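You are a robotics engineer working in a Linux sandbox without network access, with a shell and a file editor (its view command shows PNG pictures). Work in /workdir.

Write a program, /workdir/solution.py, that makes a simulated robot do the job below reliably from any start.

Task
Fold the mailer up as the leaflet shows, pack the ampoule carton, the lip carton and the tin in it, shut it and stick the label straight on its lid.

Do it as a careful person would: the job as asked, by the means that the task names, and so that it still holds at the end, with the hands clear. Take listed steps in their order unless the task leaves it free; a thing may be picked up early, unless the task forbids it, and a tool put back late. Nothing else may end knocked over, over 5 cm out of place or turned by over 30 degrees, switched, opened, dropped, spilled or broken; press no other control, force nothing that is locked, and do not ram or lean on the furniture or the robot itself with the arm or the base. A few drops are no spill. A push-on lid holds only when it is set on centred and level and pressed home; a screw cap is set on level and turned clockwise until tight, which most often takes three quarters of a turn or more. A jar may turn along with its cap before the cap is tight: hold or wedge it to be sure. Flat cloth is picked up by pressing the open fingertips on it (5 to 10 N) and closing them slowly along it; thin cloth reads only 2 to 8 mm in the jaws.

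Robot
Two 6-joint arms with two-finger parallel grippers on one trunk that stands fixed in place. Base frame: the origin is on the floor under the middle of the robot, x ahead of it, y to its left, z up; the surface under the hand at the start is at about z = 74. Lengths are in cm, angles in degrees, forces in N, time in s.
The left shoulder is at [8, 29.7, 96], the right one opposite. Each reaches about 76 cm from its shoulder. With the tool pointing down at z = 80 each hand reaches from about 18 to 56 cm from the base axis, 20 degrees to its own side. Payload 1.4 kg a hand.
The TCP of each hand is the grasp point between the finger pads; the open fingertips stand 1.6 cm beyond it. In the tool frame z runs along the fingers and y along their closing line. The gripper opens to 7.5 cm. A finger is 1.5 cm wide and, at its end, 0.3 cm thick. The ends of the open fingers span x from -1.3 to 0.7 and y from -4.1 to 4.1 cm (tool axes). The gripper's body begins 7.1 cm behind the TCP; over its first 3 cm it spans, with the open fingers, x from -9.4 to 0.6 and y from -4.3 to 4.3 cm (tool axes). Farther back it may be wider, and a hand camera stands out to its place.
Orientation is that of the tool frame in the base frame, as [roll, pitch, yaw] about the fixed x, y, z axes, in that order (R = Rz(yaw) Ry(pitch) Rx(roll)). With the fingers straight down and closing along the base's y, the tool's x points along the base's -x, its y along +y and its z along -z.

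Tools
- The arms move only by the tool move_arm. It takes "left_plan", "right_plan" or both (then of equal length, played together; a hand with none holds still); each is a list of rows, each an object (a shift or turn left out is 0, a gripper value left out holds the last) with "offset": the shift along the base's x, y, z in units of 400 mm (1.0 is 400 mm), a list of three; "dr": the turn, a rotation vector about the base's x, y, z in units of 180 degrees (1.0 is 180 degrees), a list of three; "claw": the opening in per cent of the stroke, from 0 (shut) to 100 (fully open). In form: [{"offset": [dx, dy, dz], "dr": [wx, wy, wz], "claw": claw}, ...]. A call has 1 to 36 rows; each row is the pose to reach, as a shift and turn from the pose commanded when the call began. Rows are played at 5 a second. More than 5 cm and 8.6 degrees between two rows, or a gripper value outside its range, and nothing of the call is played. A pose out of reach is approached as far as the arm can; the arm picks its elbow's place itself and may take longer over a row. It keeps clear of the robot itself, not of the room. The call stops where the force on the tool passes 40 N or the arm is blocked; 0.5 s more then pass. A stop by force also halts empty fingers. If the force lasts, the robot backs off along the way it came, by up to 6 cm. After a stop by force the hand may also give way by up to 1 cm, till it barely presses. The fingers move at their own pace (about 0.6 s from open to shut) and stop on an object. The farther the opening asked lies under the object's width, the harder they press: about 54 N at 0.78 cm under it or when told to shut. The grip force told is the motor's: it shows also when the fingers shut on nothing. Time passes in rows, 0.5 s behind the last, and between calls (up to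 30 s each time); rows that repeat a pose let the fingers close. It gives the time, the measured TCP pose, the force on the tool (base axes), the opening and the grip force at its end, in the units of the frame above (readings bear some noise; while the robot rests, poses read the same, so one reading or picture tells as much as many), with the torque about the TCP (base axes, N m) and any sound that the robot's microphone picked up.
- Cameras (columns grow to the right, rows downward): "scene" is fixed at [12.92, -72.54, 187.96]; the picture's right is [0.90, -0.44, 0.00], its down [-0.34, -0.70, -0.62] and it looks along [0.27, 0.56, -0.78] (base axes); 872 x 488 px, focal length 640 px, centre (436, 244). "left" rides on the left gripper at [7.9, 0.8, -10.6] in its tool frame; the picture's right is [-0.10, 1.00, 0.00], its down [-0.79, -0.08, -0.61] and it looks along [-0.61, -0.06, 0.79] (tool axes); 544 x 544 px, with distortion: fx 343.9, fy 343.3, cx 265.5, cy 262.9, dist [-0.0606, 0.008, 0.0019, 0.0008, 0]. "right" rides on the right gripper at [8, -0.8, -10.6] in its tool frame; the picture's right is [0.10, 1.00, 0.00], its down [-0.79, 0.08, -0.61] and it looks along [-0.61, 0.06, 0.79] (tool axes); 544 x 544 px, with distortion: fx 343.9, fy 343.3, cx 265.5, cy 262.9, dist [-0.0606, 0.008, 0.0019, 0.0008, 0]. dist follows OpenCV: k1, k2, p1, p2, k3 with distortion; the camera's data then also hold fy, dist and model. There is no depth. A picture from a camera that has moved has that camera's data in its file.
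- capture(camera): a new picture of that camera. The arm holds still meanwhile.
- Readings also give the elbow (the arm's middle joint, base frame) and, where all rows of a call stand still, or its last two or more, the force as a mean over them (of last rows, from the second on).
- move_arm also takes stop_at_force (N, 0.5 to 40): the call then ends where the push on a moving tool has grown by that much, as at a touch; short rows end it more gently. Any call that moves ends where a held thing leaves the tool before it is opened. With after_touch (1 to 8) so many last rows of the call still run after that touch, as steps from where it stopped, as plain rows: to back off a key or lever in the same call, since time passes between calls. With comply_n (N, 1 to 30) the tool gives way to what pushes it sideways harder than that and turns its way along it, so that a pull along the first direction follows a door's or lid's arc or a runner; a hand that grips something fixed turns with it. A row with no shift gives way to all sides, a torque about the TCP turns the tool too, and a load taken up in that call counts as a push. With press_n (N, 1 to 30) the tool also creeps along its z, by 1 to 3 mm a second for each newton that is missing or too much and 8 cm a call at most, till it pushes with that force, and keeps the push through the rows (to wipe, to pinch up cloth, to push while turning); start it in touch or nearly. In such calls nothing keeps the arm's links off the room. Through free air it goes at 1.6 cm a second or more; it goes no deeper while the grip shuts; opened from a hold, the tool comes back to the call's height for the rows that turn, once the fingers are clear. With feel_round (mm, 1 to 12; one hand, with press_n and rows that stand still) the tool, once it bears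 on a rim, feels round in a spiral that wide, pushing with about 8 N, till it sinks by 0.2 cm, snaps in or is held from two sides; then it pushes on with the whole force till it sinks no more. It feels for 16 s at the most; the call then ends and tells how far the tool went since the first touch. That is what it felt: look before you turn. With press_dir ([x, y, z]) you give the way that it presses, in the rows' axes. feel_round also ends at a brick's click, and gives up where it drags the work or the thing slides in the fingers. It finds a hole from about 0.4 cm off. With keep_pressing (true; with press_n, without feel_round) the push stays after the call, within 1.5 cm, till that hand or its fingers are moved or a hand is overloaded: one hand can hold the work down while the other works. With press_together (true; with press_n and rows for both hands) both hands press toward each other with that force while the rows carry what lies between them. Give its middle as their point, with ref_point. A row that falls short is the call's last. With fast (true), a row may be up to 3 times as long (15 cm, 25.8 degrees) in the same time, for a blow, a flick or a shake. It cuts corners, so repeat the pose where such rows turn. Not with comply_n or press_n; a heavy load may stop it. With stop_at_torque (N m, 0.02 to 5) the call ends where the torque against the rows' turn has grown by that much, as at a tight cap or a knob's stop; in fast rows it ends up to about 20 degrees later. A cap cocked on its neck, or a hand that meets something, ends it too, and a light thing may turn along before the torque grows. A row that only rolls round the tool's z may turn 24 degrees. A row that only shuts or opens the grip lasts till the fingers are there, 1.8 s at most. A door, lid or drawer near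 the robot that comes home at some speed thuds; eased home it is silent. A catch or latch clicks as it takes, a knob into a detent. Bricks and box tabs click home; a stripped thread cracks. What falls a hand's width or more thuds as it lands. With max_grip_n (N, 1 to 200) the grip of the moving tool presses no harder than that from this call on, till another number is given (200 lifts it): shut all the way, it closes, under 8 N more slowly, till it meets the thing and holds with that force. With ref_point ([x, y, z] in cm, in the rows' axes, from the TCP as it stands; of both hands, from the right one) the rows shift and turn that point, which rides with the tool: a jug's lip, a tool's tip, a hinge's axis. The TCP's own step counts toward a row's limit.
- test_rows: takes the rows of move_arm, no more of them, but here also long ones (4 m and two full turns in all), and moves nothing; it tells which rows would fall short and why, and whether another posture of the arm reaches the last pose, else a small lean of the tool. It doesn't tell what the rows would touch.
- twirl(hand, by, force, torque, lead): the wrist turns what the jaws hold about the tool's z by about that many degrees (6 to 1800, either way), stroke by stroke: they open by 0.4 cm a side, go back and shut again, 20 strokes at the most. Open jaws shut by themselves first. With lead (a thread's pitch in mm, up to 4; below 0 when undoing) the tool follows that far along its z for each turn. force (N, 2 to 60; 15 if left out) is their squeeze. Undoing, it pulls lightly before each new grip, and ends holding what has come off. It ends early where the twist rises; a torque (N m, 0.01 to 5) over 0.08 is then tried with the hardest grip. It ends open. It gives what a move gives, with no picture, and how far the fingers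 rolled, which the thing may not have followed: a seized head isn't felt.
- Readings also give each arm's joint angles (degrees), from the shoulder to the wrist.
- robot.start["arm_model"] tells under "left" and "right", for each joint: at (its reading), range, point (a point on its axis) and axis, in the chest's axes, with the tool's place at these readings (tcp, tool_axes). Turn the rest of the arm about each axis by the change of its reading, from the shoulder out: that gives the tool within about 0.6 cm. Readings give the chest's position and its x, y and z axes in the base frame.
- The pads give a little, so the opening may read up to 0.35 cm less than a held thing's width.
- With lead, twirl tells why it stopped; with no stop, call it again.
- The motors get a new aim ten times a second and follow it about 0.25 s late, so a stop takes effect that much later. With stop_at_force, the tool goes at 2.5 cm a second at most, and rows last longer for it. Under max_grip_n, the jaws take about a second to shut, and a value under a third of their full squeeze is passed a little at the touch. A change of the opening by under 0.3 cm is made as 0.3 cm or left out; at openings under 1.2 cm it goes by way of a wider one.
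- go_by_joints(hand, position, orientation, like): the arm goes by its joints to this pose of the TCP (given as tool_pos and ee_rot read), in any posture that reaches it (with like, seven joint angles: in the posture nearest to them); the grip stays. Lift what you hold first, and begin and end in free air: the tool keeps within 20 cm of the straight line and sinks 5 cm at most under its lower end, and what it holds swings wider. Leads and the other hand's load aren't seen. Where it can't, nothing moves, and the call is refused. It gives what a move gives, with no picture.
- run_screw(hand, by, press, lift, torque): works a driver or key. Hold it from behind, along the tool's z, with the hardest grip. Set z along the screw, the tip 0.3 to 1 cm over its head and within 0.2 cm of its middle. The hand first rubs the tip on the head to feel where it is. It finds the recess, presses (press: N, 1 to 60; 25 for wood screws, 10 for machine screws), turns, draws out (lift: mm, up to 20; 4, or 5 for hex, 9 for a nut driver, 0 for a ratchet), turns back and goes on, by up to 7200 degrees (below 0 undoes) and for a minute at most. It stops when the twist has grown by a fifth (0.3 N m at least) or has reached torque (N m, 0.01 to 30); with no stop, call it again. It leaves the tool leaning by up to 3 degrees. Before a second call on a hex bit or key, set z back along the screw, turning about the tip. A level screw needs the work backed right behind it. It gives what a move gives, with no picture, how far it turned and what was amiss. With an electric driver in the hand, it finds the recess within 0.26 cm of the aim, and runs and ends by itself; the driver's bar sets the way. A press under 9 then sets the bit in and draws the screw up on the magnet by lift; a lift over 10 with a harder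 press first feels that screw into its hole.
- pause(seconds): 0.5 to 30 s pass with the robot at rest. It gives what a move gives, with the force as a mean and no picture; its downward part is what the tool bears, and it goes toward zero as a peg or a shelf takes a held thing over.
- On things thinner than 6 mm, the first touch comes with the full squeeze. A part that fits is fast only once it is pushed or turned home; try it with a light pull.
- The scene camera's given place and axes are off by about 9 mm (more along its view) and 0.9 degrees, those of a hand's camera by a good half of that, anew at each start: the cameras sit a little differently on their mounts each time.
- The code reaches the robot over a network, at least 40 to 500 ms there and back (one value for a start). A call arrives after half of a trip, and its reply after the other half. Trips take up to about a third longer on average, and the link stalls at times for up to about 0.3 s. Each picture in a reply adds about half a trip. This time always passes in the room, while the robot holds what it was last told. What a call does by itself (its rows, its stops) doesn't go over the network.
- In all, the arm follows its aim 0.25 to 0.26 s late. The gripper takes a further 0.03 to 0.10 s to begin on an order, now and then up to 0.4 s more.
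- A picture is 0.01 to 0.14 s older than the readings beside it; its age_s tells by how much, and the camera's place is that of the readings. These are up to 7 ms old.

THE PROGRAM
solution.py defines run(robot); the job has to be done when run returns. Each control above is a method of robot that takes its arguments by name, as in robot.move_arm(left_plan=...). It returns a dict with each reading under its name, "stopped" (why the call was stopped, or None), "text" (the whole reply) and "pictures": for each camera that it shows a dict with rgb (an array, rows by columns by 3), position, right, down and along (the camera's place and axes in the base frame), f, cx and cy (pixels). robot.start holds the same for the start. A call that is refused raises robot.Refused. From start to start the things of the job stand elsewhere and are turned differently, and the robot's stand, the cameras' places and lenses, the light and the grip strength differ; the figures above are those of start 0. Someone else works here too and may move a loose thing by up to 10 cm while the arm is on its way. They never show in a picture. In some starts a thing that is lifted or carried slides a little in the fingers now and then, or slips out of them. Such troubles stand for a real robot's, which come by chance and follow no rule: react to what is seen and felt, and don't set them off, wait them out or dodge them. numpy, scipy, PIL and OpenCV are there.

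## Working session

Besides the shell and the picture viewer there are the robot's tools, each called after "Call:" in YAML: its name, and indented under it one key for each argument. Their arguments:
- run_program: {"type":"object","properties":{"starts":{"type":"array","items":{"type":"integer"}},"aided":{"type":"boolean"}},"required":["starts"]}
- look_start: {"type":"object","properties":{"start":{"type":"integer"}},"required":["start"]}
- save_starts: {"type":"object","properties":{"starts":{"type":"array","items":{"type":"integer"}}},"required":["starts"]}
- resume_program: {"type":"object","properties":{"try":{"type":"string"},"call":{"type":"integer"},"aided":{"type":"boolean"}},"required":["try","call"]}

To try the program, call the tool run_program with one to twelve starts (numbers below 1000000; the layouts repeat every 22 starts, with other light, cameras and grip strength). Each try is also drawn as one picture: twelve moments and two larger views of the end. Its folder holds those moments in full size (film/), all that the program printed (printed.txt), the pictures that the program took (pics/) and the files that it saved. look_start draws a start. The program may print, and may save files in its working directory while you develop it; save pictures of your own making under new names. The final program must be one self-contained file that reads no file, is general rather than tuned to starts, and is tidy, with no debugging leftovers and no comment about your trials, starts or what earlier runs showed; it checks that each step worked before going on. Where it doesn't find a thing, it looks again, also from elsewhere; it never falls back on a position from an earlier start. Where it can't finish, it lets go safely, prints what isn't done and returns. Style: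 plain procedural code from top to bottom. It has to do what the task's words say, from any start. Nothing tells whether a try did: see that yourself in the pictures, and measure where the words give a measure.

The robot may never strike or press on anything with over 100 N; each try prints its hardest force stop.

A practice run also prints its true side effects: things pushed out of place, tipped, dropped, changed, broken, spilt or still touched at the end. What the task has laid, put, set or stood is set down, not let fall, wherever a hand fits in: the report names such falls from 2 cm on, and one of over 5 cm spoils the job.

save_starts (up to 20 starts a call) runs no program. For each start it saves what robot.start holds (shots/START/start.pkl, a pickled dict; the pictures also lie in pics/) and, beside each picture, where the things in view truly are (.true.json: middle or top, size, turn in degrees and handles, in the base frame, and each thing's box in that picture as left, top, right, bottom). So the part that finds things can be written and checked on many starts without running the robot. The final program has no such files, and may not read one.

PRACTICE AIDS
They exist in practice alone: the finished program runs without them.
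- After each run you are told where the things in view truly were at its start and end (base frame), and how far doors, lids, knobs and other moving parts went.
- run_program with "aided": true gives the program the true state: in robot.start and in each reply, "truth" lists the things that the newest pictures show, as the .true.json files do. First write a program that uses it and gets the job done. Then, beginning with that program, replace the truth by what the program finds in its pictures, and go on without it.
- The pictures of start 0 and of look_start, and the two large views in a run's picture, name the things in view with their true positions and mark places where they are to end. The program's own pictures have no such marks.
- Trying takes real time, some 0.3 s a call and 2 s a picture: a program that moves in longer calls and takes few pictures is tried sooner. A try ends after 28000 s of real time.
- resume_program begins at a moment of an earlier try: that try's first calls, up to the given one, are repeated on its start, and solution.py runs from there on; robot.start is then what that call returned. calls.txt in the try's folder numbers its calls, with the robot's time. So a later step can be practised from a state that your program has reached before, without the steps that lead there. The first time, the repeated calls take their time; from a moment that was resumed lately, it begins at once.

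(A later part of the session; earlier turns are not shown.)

```bash
cd /workdir && dev/lg
```

```text
runs/029_start1
#124 cap l 40.3,-6.3,-92 t0 lbe:96 rbe:96 riw:16 rwT:7
#125 hold_down l tip 0.9 0.6 2.3 err -0.1 -0.4 0.0 F -0 -1 3 g0.0 | 40.3,-6.3,-92 t0 lbe:96 lwT:6 rbe:96 rwT:7
#126 hold_down l tip 1.4 0.1 -0.1 err 0.4 -0.9 -0.5 F -3 2 23 g0.0 | 40.3,-6.3,-92 t0 lbe:96 lwT:6 rbe:96 rwT:7
#127 cap r 40.3,-6.3,-92 t0 lbe:96 lwT:6 rbe:96 rwT:7
#128 run r tip 10.1 8.9 2.6 err 0.1 0.0 -0.2 F -1 -1 1 g4.48 | 40.3,-6.3,-92 t0 lbe:96 rbe:96 riw:16 rwT:7
#129 run r tip 10.0 8.7 2.2 err -0.0 -0.2 -0.6 F -0 -1 1 g0.26 | 40.3,-6.4,-92 t0 lbe:96 rbe:90 riw:16 rwT:7
#130 run r tip 9.7 8.6 2.5 err -0.3 -0.1 -0.5 F -2 7 -3 g0.26 | 40.3,-6.4,-92 t0 bw:4 lbe:96 rbe:90 riw:16 rwT:7
    cmd 4 M [-0.13  0.05  0.14] rot err [-0.5   0.49  0.46] grip 17.6
#131 run r tip 9.7 8.4 2.7 err -0.3 -0.1 -0.4 F -3 10 -4 g0.26 | 40.3,-6.4,-92 t0 bw:8 lbe:96 rbe:90 riw:16 rwT:7
    cmd 8 M [-0.17  0.09  0.16] rot err [-0.4   0.39  0.47] grip 17.1
#132 run r tip 9.7 8.1 3.0 err -0.3 -0.0 -0.4 F -2 7 -2 g0.26 | 40.3,-6.4,-92 t0 bw:14 lbe:96 rbe:90 riw:16 rwT:7
    cmd 14 M [-0.25  0.03  0.13] rot err [-0.3   0.29  0.49] grip 17.1
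#133 run r tip 9.7 7.8 3.4 err -0.3 0.1 -0.4 F -3 7 -2 g0.26 | 40.3,-6.4,-92 t0 bw:21 lbe:96 rbe:90 riw:16 rwT:7
    cmd 22 M [-0.29  0.01  0.15] rot err [0.1  0.63 0.5 ] grip 16.8
#134 run r tip 9.7 7.2 3.8 err -0.3 0.2 -0.3 F -2 7 -5 g0.26 | 40.3,-6.4,-92 t0 bw:31 lbe:96 rbe:89 riw:16 rwT:7
    cmd 32 M [-0.18 -0.02  0.13] rot err [0.1  0.9  0.53] grip 17.3
#135 run r tip 9.7 6.5 4.1 err -0.3 0.2 -0.2 F -2 6 -6 g0.26 | 40.3,-6.4,-92 t0 bw:41 lbe:96 rbe:89 riw:16 rwT:7
    cmd 42 M [-0.11  0.11  0.02] rot err [-0.2   0.57  0.46] grip 16.9
#136 run r tip 9.8 5.9 4.1 err -0.2 0.1 -0.2 F -1 4 0 g0.26 | 40.2,-6.4,-93 t0 bw:48 lbe:96 rbe:89 riw:16 rwT:7
    cmd 50 M [-0.27  0.05  0.09] rot err [0.   0.78 0.64] grip 17.0
#137 cap r 40.2,-6.4,-93 t0 bw:48 lbe:96 rbe:89 riw:16 rwT:7
#138 run r tip 9.9 6.6 4.0 err -0.1 0.1 -0.3 F 2 -3 -3 g0.26 | 40.0,-6.5,-94 t0 bw:38 lbe:96 rbe:89 riw:16 rwT:7
    cmd 40 M [0.09 0.05 0.12] rot err [-0.3   0.81  0.25]
#139 run r tip 9.9 7.2 3.6 err -0.1 0.1 -0.4 F -0 -3 -1 g0.26 | 40.0,-6.5,-94 t0 bw:28 lbe:96 rbe:90 riw:16 rwT:7
    cmd 30 M [ 0.06 -0.03  0.02] rot err [-0.3   0.5   0.03]
#140 run r tip 10.0 7.7 3.3 err -0.0 -0.0 -0.5 F 3 -6 -2 g0.26 | 40.0,-6.5,-94 t0 bw:19 lbe:96 rbe:90 riw:16 rwT:7
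    cmd 22 M [0.14 0.02 0.02] rot err [-0.5   0.18 -0.12]
#141 run r tip 10.0 7.6 3.2 err 0.0 -0.1 -0.5 F -0 -2 -1 g2.96 | 40.0,-6.5,-94 t0 bw:18 lbe:96 rbe:90 riw:16 rwT:7
#142 run r tip 9.9 5.3 9.4 err -0.1 -0.1 0.1 F 1 -0 -2 g2.96 | 40.0,-6.5,-94 t0 bw:18 lbe:96 rbe:90 riw:16 rwT:7
#143 cap r 40.0,-6.5,-94 t0 bw:18 lbe:96 rbe:90 riw:16 rwT:7
#145 cap s 40.3,-6.5,-94 t18 bw:18 lbe:96 rbe:90 riw:16 rwT:7
```

```bash
cd /workdir && ls && wc -l src/* dev/*
```

```text
dev
old
pics
runs
shots
solution.py
src
start0
v
   242 src/10_arm.py
   222 src/20_mailer.py
   248 src/40_fold.py
    66 src/45_walls.py
   111 dev/aid.py
    34 dev/base.py
    26 dev/coll.py
    19 dev/coll0.py
    27 dev/e2.py
    56 dev/e3.py
    32 dev/e_lift.py
    74 dev/exp.py
    38 dev/kin.py
     3 dev/lg
    16 dev/mk
     1 dev/probes.py
    14 dev/sheet.py
    13 dev/t1.py
    21 dev/t2.py
     5 dev/t3.py
    21 dev/t4.py
     6 dev/truthlook.py
  1295 total
```

```bash
cd /workdir && cat src/10_arm.py src/20_mailer.py
```

```text
"""Folds the mailer, packs the three goods in it, shuts it and sticks the label on its lid.

Lengths are in cm, angles in degrees and forces in N. Places on the mailer are given as
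(u, v, z): u along the floor to the right, v toward the lid, z above the table. A hand's
strokes are written as for the right hand, and mirrored in u for the left.
"""
from collections import namedtuple
from itertools import product
from types import SimpleNamespace

import cv2
import numpy as np
from scipy.optimize import least_squares
from scipy.spatial import cKDTree
from scipy.spatial.transform import Rotation

HANDS = ('left', 'right')
OTHER = {'left': 'right', 'right': 'left'}
OUTWARD = {'left': -1, 'right': 1}
TABLE = 74.0
X, Y, Z = np.eye(3)
S = SimpleNamespace()


class Failed(Exception):
    """A step that could not be done."""


# ---------------------------------------------------------------- geometry

def about(axis, degrees):
    return Rotation.from_rotvec(np.multiply.outer(degrees, axis), degrees=True).as_matrix()


def turn_between(a, b):
    """The rotation vector, in degrees, that takes orientation a to b."""
    return Rotation.from_matrix(b @ np.swapaxes(a, -1, -2)).as_rotvec(degrees=True)


def turned(vector):
    return Rotation.from_rotvec(vector, degrees=True).as_matrix()


def cos_sin(degrees):
    return np.cos(np.radians(degrees)), np.sin(np.radians(degrees))


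def wrap(degrees, period=360):
    return (degrees + period / 2) % period - period / 2


def length(vectors):
    return np.linalg.norm(vectors, axis=-1)


# ---------------------------------------------------------------- the arms

LIMITS = np.array([[-148, 173], [-88, 118], [22, 175], [-88, 88], [2, 178], [-118, 118]], float)
STIFFNESS = np.array([80, 80, 80, 10, 10, 10.0])
JOINT_FRICTION = np.array([0.3, 0.9, 0.55, 0.45, 0.4, 0.4])
TOOL_DOWN = np.diag([-1.0, 1.0, -1.0])
FINGERTIP = 1.6
WRIST_TO_TIP = np.array([4.4, 0, 16.63 + FINGERTIP])
FULL_GAP = 7.5
BEAM = (16.3, 88.7)


def row_of_balls(link, first, last, radius, count):
    return [(link, *centre, radius) for centre in np.linspace(first, last, count)]


# Link (upper arm, forearm, wrist, hand), centre in that link's frame and radius.
ARM_BALLS = np.array(
    row_of_balls(0, (0, 0, 13), (0, 0, 26.4), 4.2, 3)
    + row_of_balls(1, (0, 0, 0), (2.3, 0, 6), 5.5, 2)
    + row_of_balls(1, (4, 0, 7), (21, 0, 5), 3.2, 6)
    + row_of_balls(1, (24.6, 0, 6), (24.6, 0, 6), 4.6, 1)
    + row_of_balls(2, (0.4, 0, 6), (4.5, 0, 2.6), 2.9, 3)
    + row_of_balls(2, (5, 0, 0), (7.2, 0, -1.2), 2.8, 2)
    + row_of_balls(2, (7.5, 0, 1), (7.5, 0, 2.4), 2.6, 2)
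    + row_of_balls(3, (-4.4, 0, -19.6), (-4.4, 0, -13.6), 3.0, 3)
    + row_of_balls(3, (-8, -2.9, -10.2), (-0.8, -2.9, -10.2), 1.6, 4)
    + row_of_balls(3, (-8, 2.9, -10.2), (-0.8, 2.9, -10.2), 1.6, 4)
    + row_of_balls(3, (-8, 0, -10.2), (-0.8, 0, -10.2), 1.6, 2)
    + row_of_balls(3, (1, 0, -13.1), (6, 0, -13.1), 1.2, 3)
    + row_of_balls(3, (8.5, 0, -13), (8.5, 0, -13), 2.2, 1))
# A finger as balls: x and z from its tip, and radius.
FINGER_BALLS = np.array([(0, -0.5, 0.5), (-0.4, -2, 0.7), (0, -4, 0.7), (-2.3, -4, 0.7),
                         (-0.2, -6.6, 0.9), (-2.2, -6.6, 0.9), (-4.2, -6.6, 0.9)])

# A waypoint: the middle between the fingertips, the tool's axes, the push and the opening.
Way = namedtuple('Way', 'p R push gap')


def shoulder(hand):
    return np.array([6, -30.0 * OUTWARD[hand], 96])


def joints_for(hand, p, R):
    """Joint angles for stacks of fingertip poses; an elbow angle of zero marks those out of reach."""
    side = -OUTWARD[hand]
    wrist = p - R @ WRIST_TO_TIP - shoulder(hand)
    azimuth = np.degrees(np.arctan2(wrist[:, 1], wrist[:, 0]))
    pitch, roll, spin = Rotation.from_matrix(about(Z, -azimuth) @ R @ TOOL_DOWN).as_euler('YXZ', degrees=True).T
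    out = length(wrist[:, :2]) - 2 + 7.4 * cos_sin(pitch)[1]
    up = wrist[:, 2] + 7.4 * cos_sin(pitch)[0]
    upper, fore = 26.4, np.hypot(24.5, 6)
    cosine = (out ** 2 + up ** 2 - upper ** 2 - fore ** 2) / (2 * upper * fore)
    bend = np.arccos(np.clip(cosine, -1, 1))
    second = np.degrees(np.arctan2(out, up) - np.arctan2(fore * np.sin(bend), upper + fore * np.cos(bend)))
    third = np.degrees(bend + np.arctan2(6, 24.5)) - 100 * np.maximum(cosine - 1, 0)
    return np.column_stack([-side * azimuth, second, third, pitch - second - third + 180, 90 + side * roll, side * spin])


def link_frames(hand, q):
    """Origins and axes of the upper arm, the forearm, the wrist and the fingertips."""
    side = -OUTWARD[hand]
    swing = about(Z, -side * q[:, 0])
    upper = swing @ about(Y, q[:, 1])
    fore = upper @ about(Y, q[:, 2] - 90)
    wrist = fore @ about(Y, q[:, 3] - 90)
    tool = wrist @ about(X, side * (q[:, 4] - 90)) @ about(Z, side * q[:, 5]) @ TOOL_DOWN
    root = shoulder(hand) + swing @ [2, 0, 0]
    elbow = root + upper @ [0, 0, 26.4]
    joint = elbow + fore @ [24.5, 0, 6] + wrist @ [0, 0, -7.4]
    return np.stack([root, elbow, joint, joint + tool @ WRIST_TO_TIP], 1), np.stack([upper, fore, wrist, tool], 1)


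def tip_poses(hand, q):
    origins, axes = link_frames(hand, q)
    return origins[:, 3], axes[:, 3]


def loaded_joints(hand, ways):
    """The joint angles of the waypoints, and those to command so that the soft joints give their push."""
    q = joints_for(hand, np.array([w.p for w in ways]), np.array([w.R for w in ways]))
    push = np.array([w.push for w in ways])
    if not push.any():
        return q, q
    here = tip_poses(hand, q)[0]
    levers = np.stack([tip_poses(hand, q + nudge)[0] - here for nudge in 0.01 * np.eye(6)], 1) / np.radians(0.01) / 100
    return q, q + np.degrees(np.einsum('njk,nk->nj', levers, push) / STIFFNESS)


def limit_margin(q):
    return min((q - LIMITS[:, 0]).min(), (LIMITS[:, 1] - q).min())


def arm_balls(hand, q, gaps):
    """Centres (row, ball, xyz) and radii of the balls that fill the arm; the fingers' come last."""
    origins, axes = link_frames(hand, q)
    link = ARM_BALLS[:, 0].astype(int)
    centres = [origins[:, link] + np.einsum('nbij,bj->nbi', axes[:, link], ARM_BALLS[:, 1:4])]
    for side in (-1, 1):
        across = side * (np.asarray(gaps)[:, None] / 2 + 0.1 - 0.1 * FINGER_BALLS[:, 1])
        local = np.stack(np.broadcast_arrays(FINGER_BALLS[:, 0], across, FINGER_BALLS[:, 1]), -1)
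        centres.append(origins[:, 3:] + np.einsum('nij,nbj->nbi', axes[:, 3], local))
    return np.concatenate(centres, 1), np.r_[ARM_BALLS[:, 4], FINGER_BALLS[:, 2], FINGER_BALLS[:, 2]]


def between(a, b, share):
    return Way(a.p + share * (b.p - a.p), turned(share * turn_between(a.R, b.R)) @ a.R,
               a.push + share * (b.push - a.push), a.gap + share * (b.gap - a.gap))


def steps_between(a, b, cm, degrees):
    return max(1, int(np.ceil(max(length(b.p - a.p) / cm, length(turn_between(a.R, b.R)) / degrees,
                                  length(b.push - a.push) / 8, abs(b.gap - a.gap) / (1.2 * cm)))))


def filled(plans, cm, degrees):
    """The hands' waypoints with steps between them, in equal number for each hand."""
    dense = {hand: [ways[0]] for hand, ways in plans.items()}
    for k in range(1, len(next(iter(plans.values())))):
        count = max(steps_between(ways[k - 1], ways[k], cm, degrees) for ways in plans.values())
        for hand, ways in plans.items():
            dense[hand] += [between(ways[k - 1], ways[k], (i + 1) / count) for i in range(count)]
    return dense


# ---------------------------------------------------------------- moving

def reading(hand):
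    """The fingertips' pose as the robot reads it."""
    R = Rotation.from_euler('xyz', S.reply[hand + '_ee_rot'], degrees=True).as_matrix()
    return Way(S.reply[hand + '_tool_pos'] + FINGERTIP * R[:, 2], R, np.zeros(3), S.reply[hand + '_finger_gap'])


def start_from_reading(hand, gap):
    S.aim[hand] = S.sent[hand] = reading(hand)._replace(gap=gap)
    S.lead[hand] = np.zeros(6)


def commands(hand, ways):
    """Poses to command for these waypoints, ahead of them by the load and by the joints' friction."""
    q = loaded_joints(hand, ways)[1]
    if limit_margin(q[1:]) < -3:
        raise Failed(f'the {hand} hand cannot reach a place')
    leads = [S.lead[hand]]
    for step in np.diff(q, axis=0):
        leads.append(np.clip(leads[-1] + step / 0.25, -1, 1))
    S.lead[hand] = leads[-1]
    q = np.clip(q + np.array(leads) * JOINT_FRICTION, LIMITS[:, 0] + 0.5, LIMITS[:, 1] - 0.5)
    poses = [Way(p, R, np.zeros(3), w.gap) for p, R, w in zip(*tip_poses(hand, q), ways)]
    return [S.sent[hand]] + poses[1:]


def row_for(origin, way):
    shift = way.p - origin.p - FINGERTIP * (way.R[:, 2] - origin.R[:, 2])
    return {'offset': (shift / 40).tolist(), 'dr': (turn_between(origin.R, way.R) / 180).tolist(),
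            'claw': float(np.clip(100 * way.gap / FULL_GAP, 0, 100))}


def move(plans, cm=3.5, degrees=7, settle=1, **options):
    """Takes the hands through their waypoints together. Tells whether they went without a stop."""
    dense = filled({hand: [S.aim[hand], *ways] for hand, ways in plans.items()}, cm, degrees)
    rows = filled({hand: commands(hand, ways) for hand, ways in dense.items()}, 4.6, 8.3)
    rows = {hand: ways[1:] + ways[-1:] * settle for hand, ways in rows.items()}
    for first in range(0, len(next(iter(rows.values()))), 36):
        part = {hand: ways[first:first + 36] for hand, ways in rows.items()}
        S.reply = S.robot.move_arm(**{hand + '_plan': [row_for(S.sent[hand], w) for w in ways]
                                      for hand, ways in part.items()}, **options)
        if S.reply['stopped'] or 'out of reach' in S.reply['text']:
            for hand in part:
                start_from_reading(hand, S.aim[hand].gap)
            return False
        S.sent.update({hand: ways[-1] for hand, ways in part.items()})
    S.aim.update({hand: ways[-1] for hand, ways in plans.items()})
    return True


def stroke(hand, ways, cm=1.2, **options):
    if not move({hand: ways}, cm, **options):
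        raise Failed(f'the {hand} hand was stopped on its way')


def grip(hand, gap, force=200, wait=0):
    stroke(hand, [S.aim[hand]._replace(gap=gap)], cm=FULL_GAP, settle=1 + round(5 * wait), max_grip_n=force)


def shifted(way, shift):
    return way._replace(p=way.p + shift, push=np.zeros(3))


# ---------------------------------------------------------------- the mailer

CARD = 0.3
FLOOR_U, FLOOR_V, WALL = 10.33, 5.65, 6.8
EAR_U, TOP_U, INNER_U, FLAP_U = 10.0, 17.12, 17.8, 24.35
LID_V, TUCK_V, WING_U = 12.45, 23.38, 9.25
EAR = np.array([(EAR_U, 6.05), (15.1, 6.05), (15.1, 10.8), (12.75, 12.2), (EAR_U, 12.2)])
WING = np.array([(WING_U, 12.7), (9.9, 12.75), (11.3, 13.35), (13.0, 14.7), (14.4, 16.6), (15.05, 18.8),
                 (15.05, 20.7), (WING_U, 22.8)])

# A panel: the one it hangs on, a point of its hinge, the way it runs from there, and its flat outline.
Panel = namedtuple('Panel', 'parent hinge runs outline')


def rectangle(u0, u1, v0, v1):
    return np.array([(u0, v0), (u1, v0), (u1, v1), (u0, v1)])


def blank_panels():
    panels = {
        'floor': Panel(None, (0, 0), Y, rectangle(-FLOOR_U, FLOOR_U, -FLOOR_V, FLOOR_V)),
        'front wall': Panel('floor', (0, -FLOOR_V), -Y, rectangle(-EAR_U, EAR_U, -LID_V, -FLOOR_V)),
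        'back wall': Panel('floor', (0, FLOOR_V), Y, rectangle(-EAR_U, EAR_U, FLOOR_V, LID_V)),
        'lid': Panel('back wall', (0, LID_V), Y, rectangle(-WING_U, WING_U, LID_V, TUCK_V)),
        'tuck flap': Panel('lid', (0, TUCK_V), Y, np.array([(-8.75, TUCK_V), (8.75, TUCK_V), (8.75, 27.5), (8.2, 28.9),
                                                           (6.8, 29.5), (-6.8, 29.5), (-8.2, 28.9), (-8.75, 27.5)]))}
    for side, s in OUTWARD.items():
        for name, parent, hinge, outline in (
                ('front ear', 'front wall', EAR_U, EAR * (1, -1)),
                ('back ear', 'back wall', EAR_U, EAR),
                ('wing', 'lid', WING_U, WING),
                ('outer wall', 'floor', FLOOR_U, rectangle(FLOOR_U, TOP_U, -FLOOR_V, FLOOR_V)),
                ('wall top', side + ' outer wall', TOP_U, rectangle(TOP_U, INNER_U, -5.35, 5.35)),
                ('inner wall', side + ' wall top', INNER_U,
                 np.array([(INNER_U, -5.3), (FLAP_U, -4.95), (FLAP_U, 4.95), (INNER_U, 5.3)]))):
            panels[f'{side} {name}'] = Panel(parent, (s * hinge, 0), s * X, outline * (s, 1))
    return panels


PANELS = blank_panels()


def panel_frames(folds):
    """For each panel the turn and shift that take its flat outline to its place on the mailer."""
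    frames = {None: (np.eye(3), CARD / 2 * Z)}
    for name, panel in PANELS.items():
        R, t = frames[panel.parent]
        fold, hinge = about(np.cross(panel.runs, Z), folds.get(name, 0.0)), np.array([*panel.hinge, 0])
        frames[name] = R @ fold, t + R @ (hinge - fold @ hinge)
    return frames


def grid_in(outline, step):
    low, high = outline.min(0), outline.max(0)
    axes = [np.linspace(a, b, int(np.ceil((b - a) / step)) + 1) for a, b in zip(low, high)]
    contour = outline.astype(np.float32)
    return np.array([p for p in product(*axes) if cv2.pointPolygonTest(contour, p, True) > -0.2])


def along_outline(outline, step):
    return np.vstack([np.linspace(a, b, int(np.ceil(length(b - a) / step)), endpoint=False)
                      for a, b in zip(outline, np.roll(outline, -1, 0))])


PANEL_POINTS = {name: grid_in(panel.outline, 1.3) for name, panel in PANELS.items()}
BLANK_OUTLINE = np.pad(np.vstack([along_outline(panel.outline, 3) for panel in PANELS.values()]), ((0, 0), (0, 1)))


def placed(pose, points):
    """Points of a thing's own frame in the base frame, for its pose (x, y, yaw) on the table."""
    return np.asarray(points) @ about(Z, pose[2]).T + (pose[0], pose[1], TABLE)


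def mailer_points(folds, without=()):
    frames = panel_frames(folds)
    return placed(S.mailer, np.vstack([points @ frames[name][0][:, :2].T + frames[name][1]
                                       for name, points in PANEL_POINTS.items() if name not in without]))


def tool(lean=0, forward=0, yaw=0, spin=0):
    """Tool axes on the mailer. At zero the fingers point down and close along u, with the camera in front.

    The hand leans out to its own side and the fingers point forward; a spin of 90 puts the camera outside.
    """
    return about(Z, -yaw) @ about(Y, lean) @ about(X, forward) @ about(Z, spin + 90) @ TOOL_DOWN


def at(hand, place, R, gap=0.0, push=(0, 0, 0), finger=None, pose=None):
    """A waypoint on the mailer, mirrored for the left hand.

    With finger (a direction), it is the tip of the finger on that side that comes to the place.
    """
    place = np.array(place, float)
    if finger is not None:
        place -= np.sign(R[:, 1] @ finger) * gap / 2 * R[:, 1]
    pose = S.mailer if pose is None else pose
    to_base = about(Z, pose[2]) @ np.diag([OUTWARD[hand], 1, 1])
    return Way(placed(pose, np.zeros(3)) + to_base @ place + S.slip[hand],
               S.twist[hand] @ to_base @ R @ np.diag([1, OUTWARD[hand], 1]), to_base @ np.array(push, float), gap)


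def dip(R):
    """How far the lowest corner of the shut fingers lies under the middle of their tips."""
    return 0.5 * abs(R[2, 0]) + 0.3 * abs(R[2, 1])


def tip_on_mailer(hand):
    offset = reading(hand).p - S.slip[hand] - placed(S.mailer, np.zeros(3))
    return offset @ about(Z, S.mailer[2]) * (OUTWARD[hand], 1, 1)


# ---------------------------------------------------------------- choosing postures and routes

SIZES = {'tray': (13, 30, 2.2), 'feeder': (12, 11.8, 7.6), 'label': (6, 8, 7.6)}


def obstacles(without=(), sweeps=()):
    """Points of all that stands on the table, with the mailer also in the given further states of folding."""
    clouds = [mailer_points({**S.folds, **folds}, without) for folds in ({}, *sweeps)]
    for name, (width, depth, height) in SIZES.items():
        if name in S.places and name not in without:
            top = grid_in(rectangle(-width / 2, width / 2, -depth / 2, depth / 2), 1.5)
            clouds += [placed(S.places[name], np.c_[top, np.full(len(top), z)]) for z in np.arange(height, 0, -2.5)]
    points = np.vstack([*clouds, shoulder('left') - 50 * X])
    return cKDTree(points[points[:, 2] > TABLE + 0.9])


def swept(hand, ways):
    """The balls that the arm fills along these waypoints, as it stands and as it is commanded."""
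    dense = filled({hand: list(ways)}, 4, 12)[hand]
    q, commanded = loaded_joints(hand, dense)
    gaps = [w.gap for w in dense]
    if commanded is not q:
        q, gaps = np.vstack([q, commanded]), gaps * 2
    centres, radii = arm_balls(hand, q, gaps)
    return SimpleNamespace(q=q, centres=centres, radii=radii, real=len(dense))


def room_for(arm, cloud, other):
    """The least room between an arm and the other arm, the robot's beam, the table and the things on it."""
    centres = arm.centres[:arm.real]
    rooms = [(cloud.query(centres, distance_upper_bound=9)[0] - arm.radii).min(),
             (centres[..., 2] - TABLE - arm.radii)[:, :len(ARM_BALLS)].min()]
    ahead, above = arm.centres[:, 5:, 0] - BEAM[0], arm.centres[:, 5:, 2] - BEAM[1]
    rooms.append((np.hypot(np.maximum(ahead, 0), np.maximum(above, 0)) - arm.radii[5:]).min())
    if other is not None:
        for radius in np.unique(other.radii):
            tree = cKDTree(other.centres[:, other.radii == radius].reshape(-1, 3))
            rooms.append((tree.query(arm.centres, distance_upper_bound=16)[0] - arm.radii).min() - radius - 0.5)
    return min(rooms)


def trouble(hand, ways, cloud, other):
    """A cost that grows as the waypoints near the joints' limits, a stretched arm or a collision."""
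    arm = swept(hand, ways)
    margin = limit_margin(arm.q)
    if margin < 1:
        return 1000 - margin
    room = room_for(arm, cloud, other)
    return (max(7 - margin, 0) + 0.1 * max(55 - arm.q[:, 2].min(), 0)
            + 4 * max(1.5 - room, 0) + 30 * max(0.3 - room, 0))


def standing(hand):
    return swept(hand, [S.aim[hand]])


def choose(hand, make, cloud, other, **choices):
    """The arguments for make whose waypoints are the least trouble. Of each choice the first is liked best."""
    ranked = sorted(product(*(enumerate(values) for values in choices.values())), key=lambda c: sum(k for k, _ in c))
    best, least = None, np.inf
    for combination in ranked:
        cost = 0.5 * sum(k for k, _ in combination)
        if cost >= least:
            break
        arguments = dict(zip(choices, (value for _, value in combination)))
        cost += trouble(hand, make(**arguments), cloud, other)
        if cost < least:
            best, least = arguments, cost
    if least >= 1000:
        raise Failed(f'the {hand} hand finds no posture for its work')
    return best


def by_joints(hand, nodes):
    """Waypoints that lead from node to node evenly in all joints."""
    q = joints_for(hand, np.array([w.p for w in nodes]), np.array([w.R for w in nodes]))
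    ways = []
    for k, node in enumerate(nodes[1:]):
        count = steps_between(nodes[k], node, 3, 6)
        inner = tip_poses(hand, np.linspace(q[k], q[k + 1], count + 1))
        gaps = np.linspace(nodes[k].gap, node.gap, count + 1)
        ways += [Way(p, R, np.zeros(3), gap) for p, R, gap in zip(*inner, gaps)][1:-1] + [node]
    return ways


def parked(hand, gap):
    return Way(np.array([31, -27.0 * OUTWARD[hand], TABLE + 20]), TOOL_DOWN, np.zeros(3), gap)


def travel(hand, goal):
    """Goes through free air by the most direct route that keeps clear."""
    here = shifted(S.aim[hand], 0)
    cloud, other = obstacles(), standing(OTHER[hand])
    toward_park = parked(hand, goal.gap).p - (here.p + goal.p) / 2
    detours = [np.zeros(3), 4 * Z, 8 * Z, 13 * Z, 0.4 * toward_park, 8 * Z - 6 * X, 0.8 * toward_park]
    best, least = None, np.inf
    for k, detour in enumerate(detours):
        nodes = [here, shifted(here, detour), shifted(goal, detour), goal] if k else [here, goal]
        ways = by_joints(hand, nodes)
        cost = 0.5 * k + trouble(hand, [here, *ways], cloud, other)
        if cost < least:
            best, least = ways, cost
        if least <= 0.5 * (k + 1):
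            break
    stroke(hand, best, cm=4, degrees=8)


def park(hand):
    travel(hand, parked(hand, S.aim[hand].gap))
```

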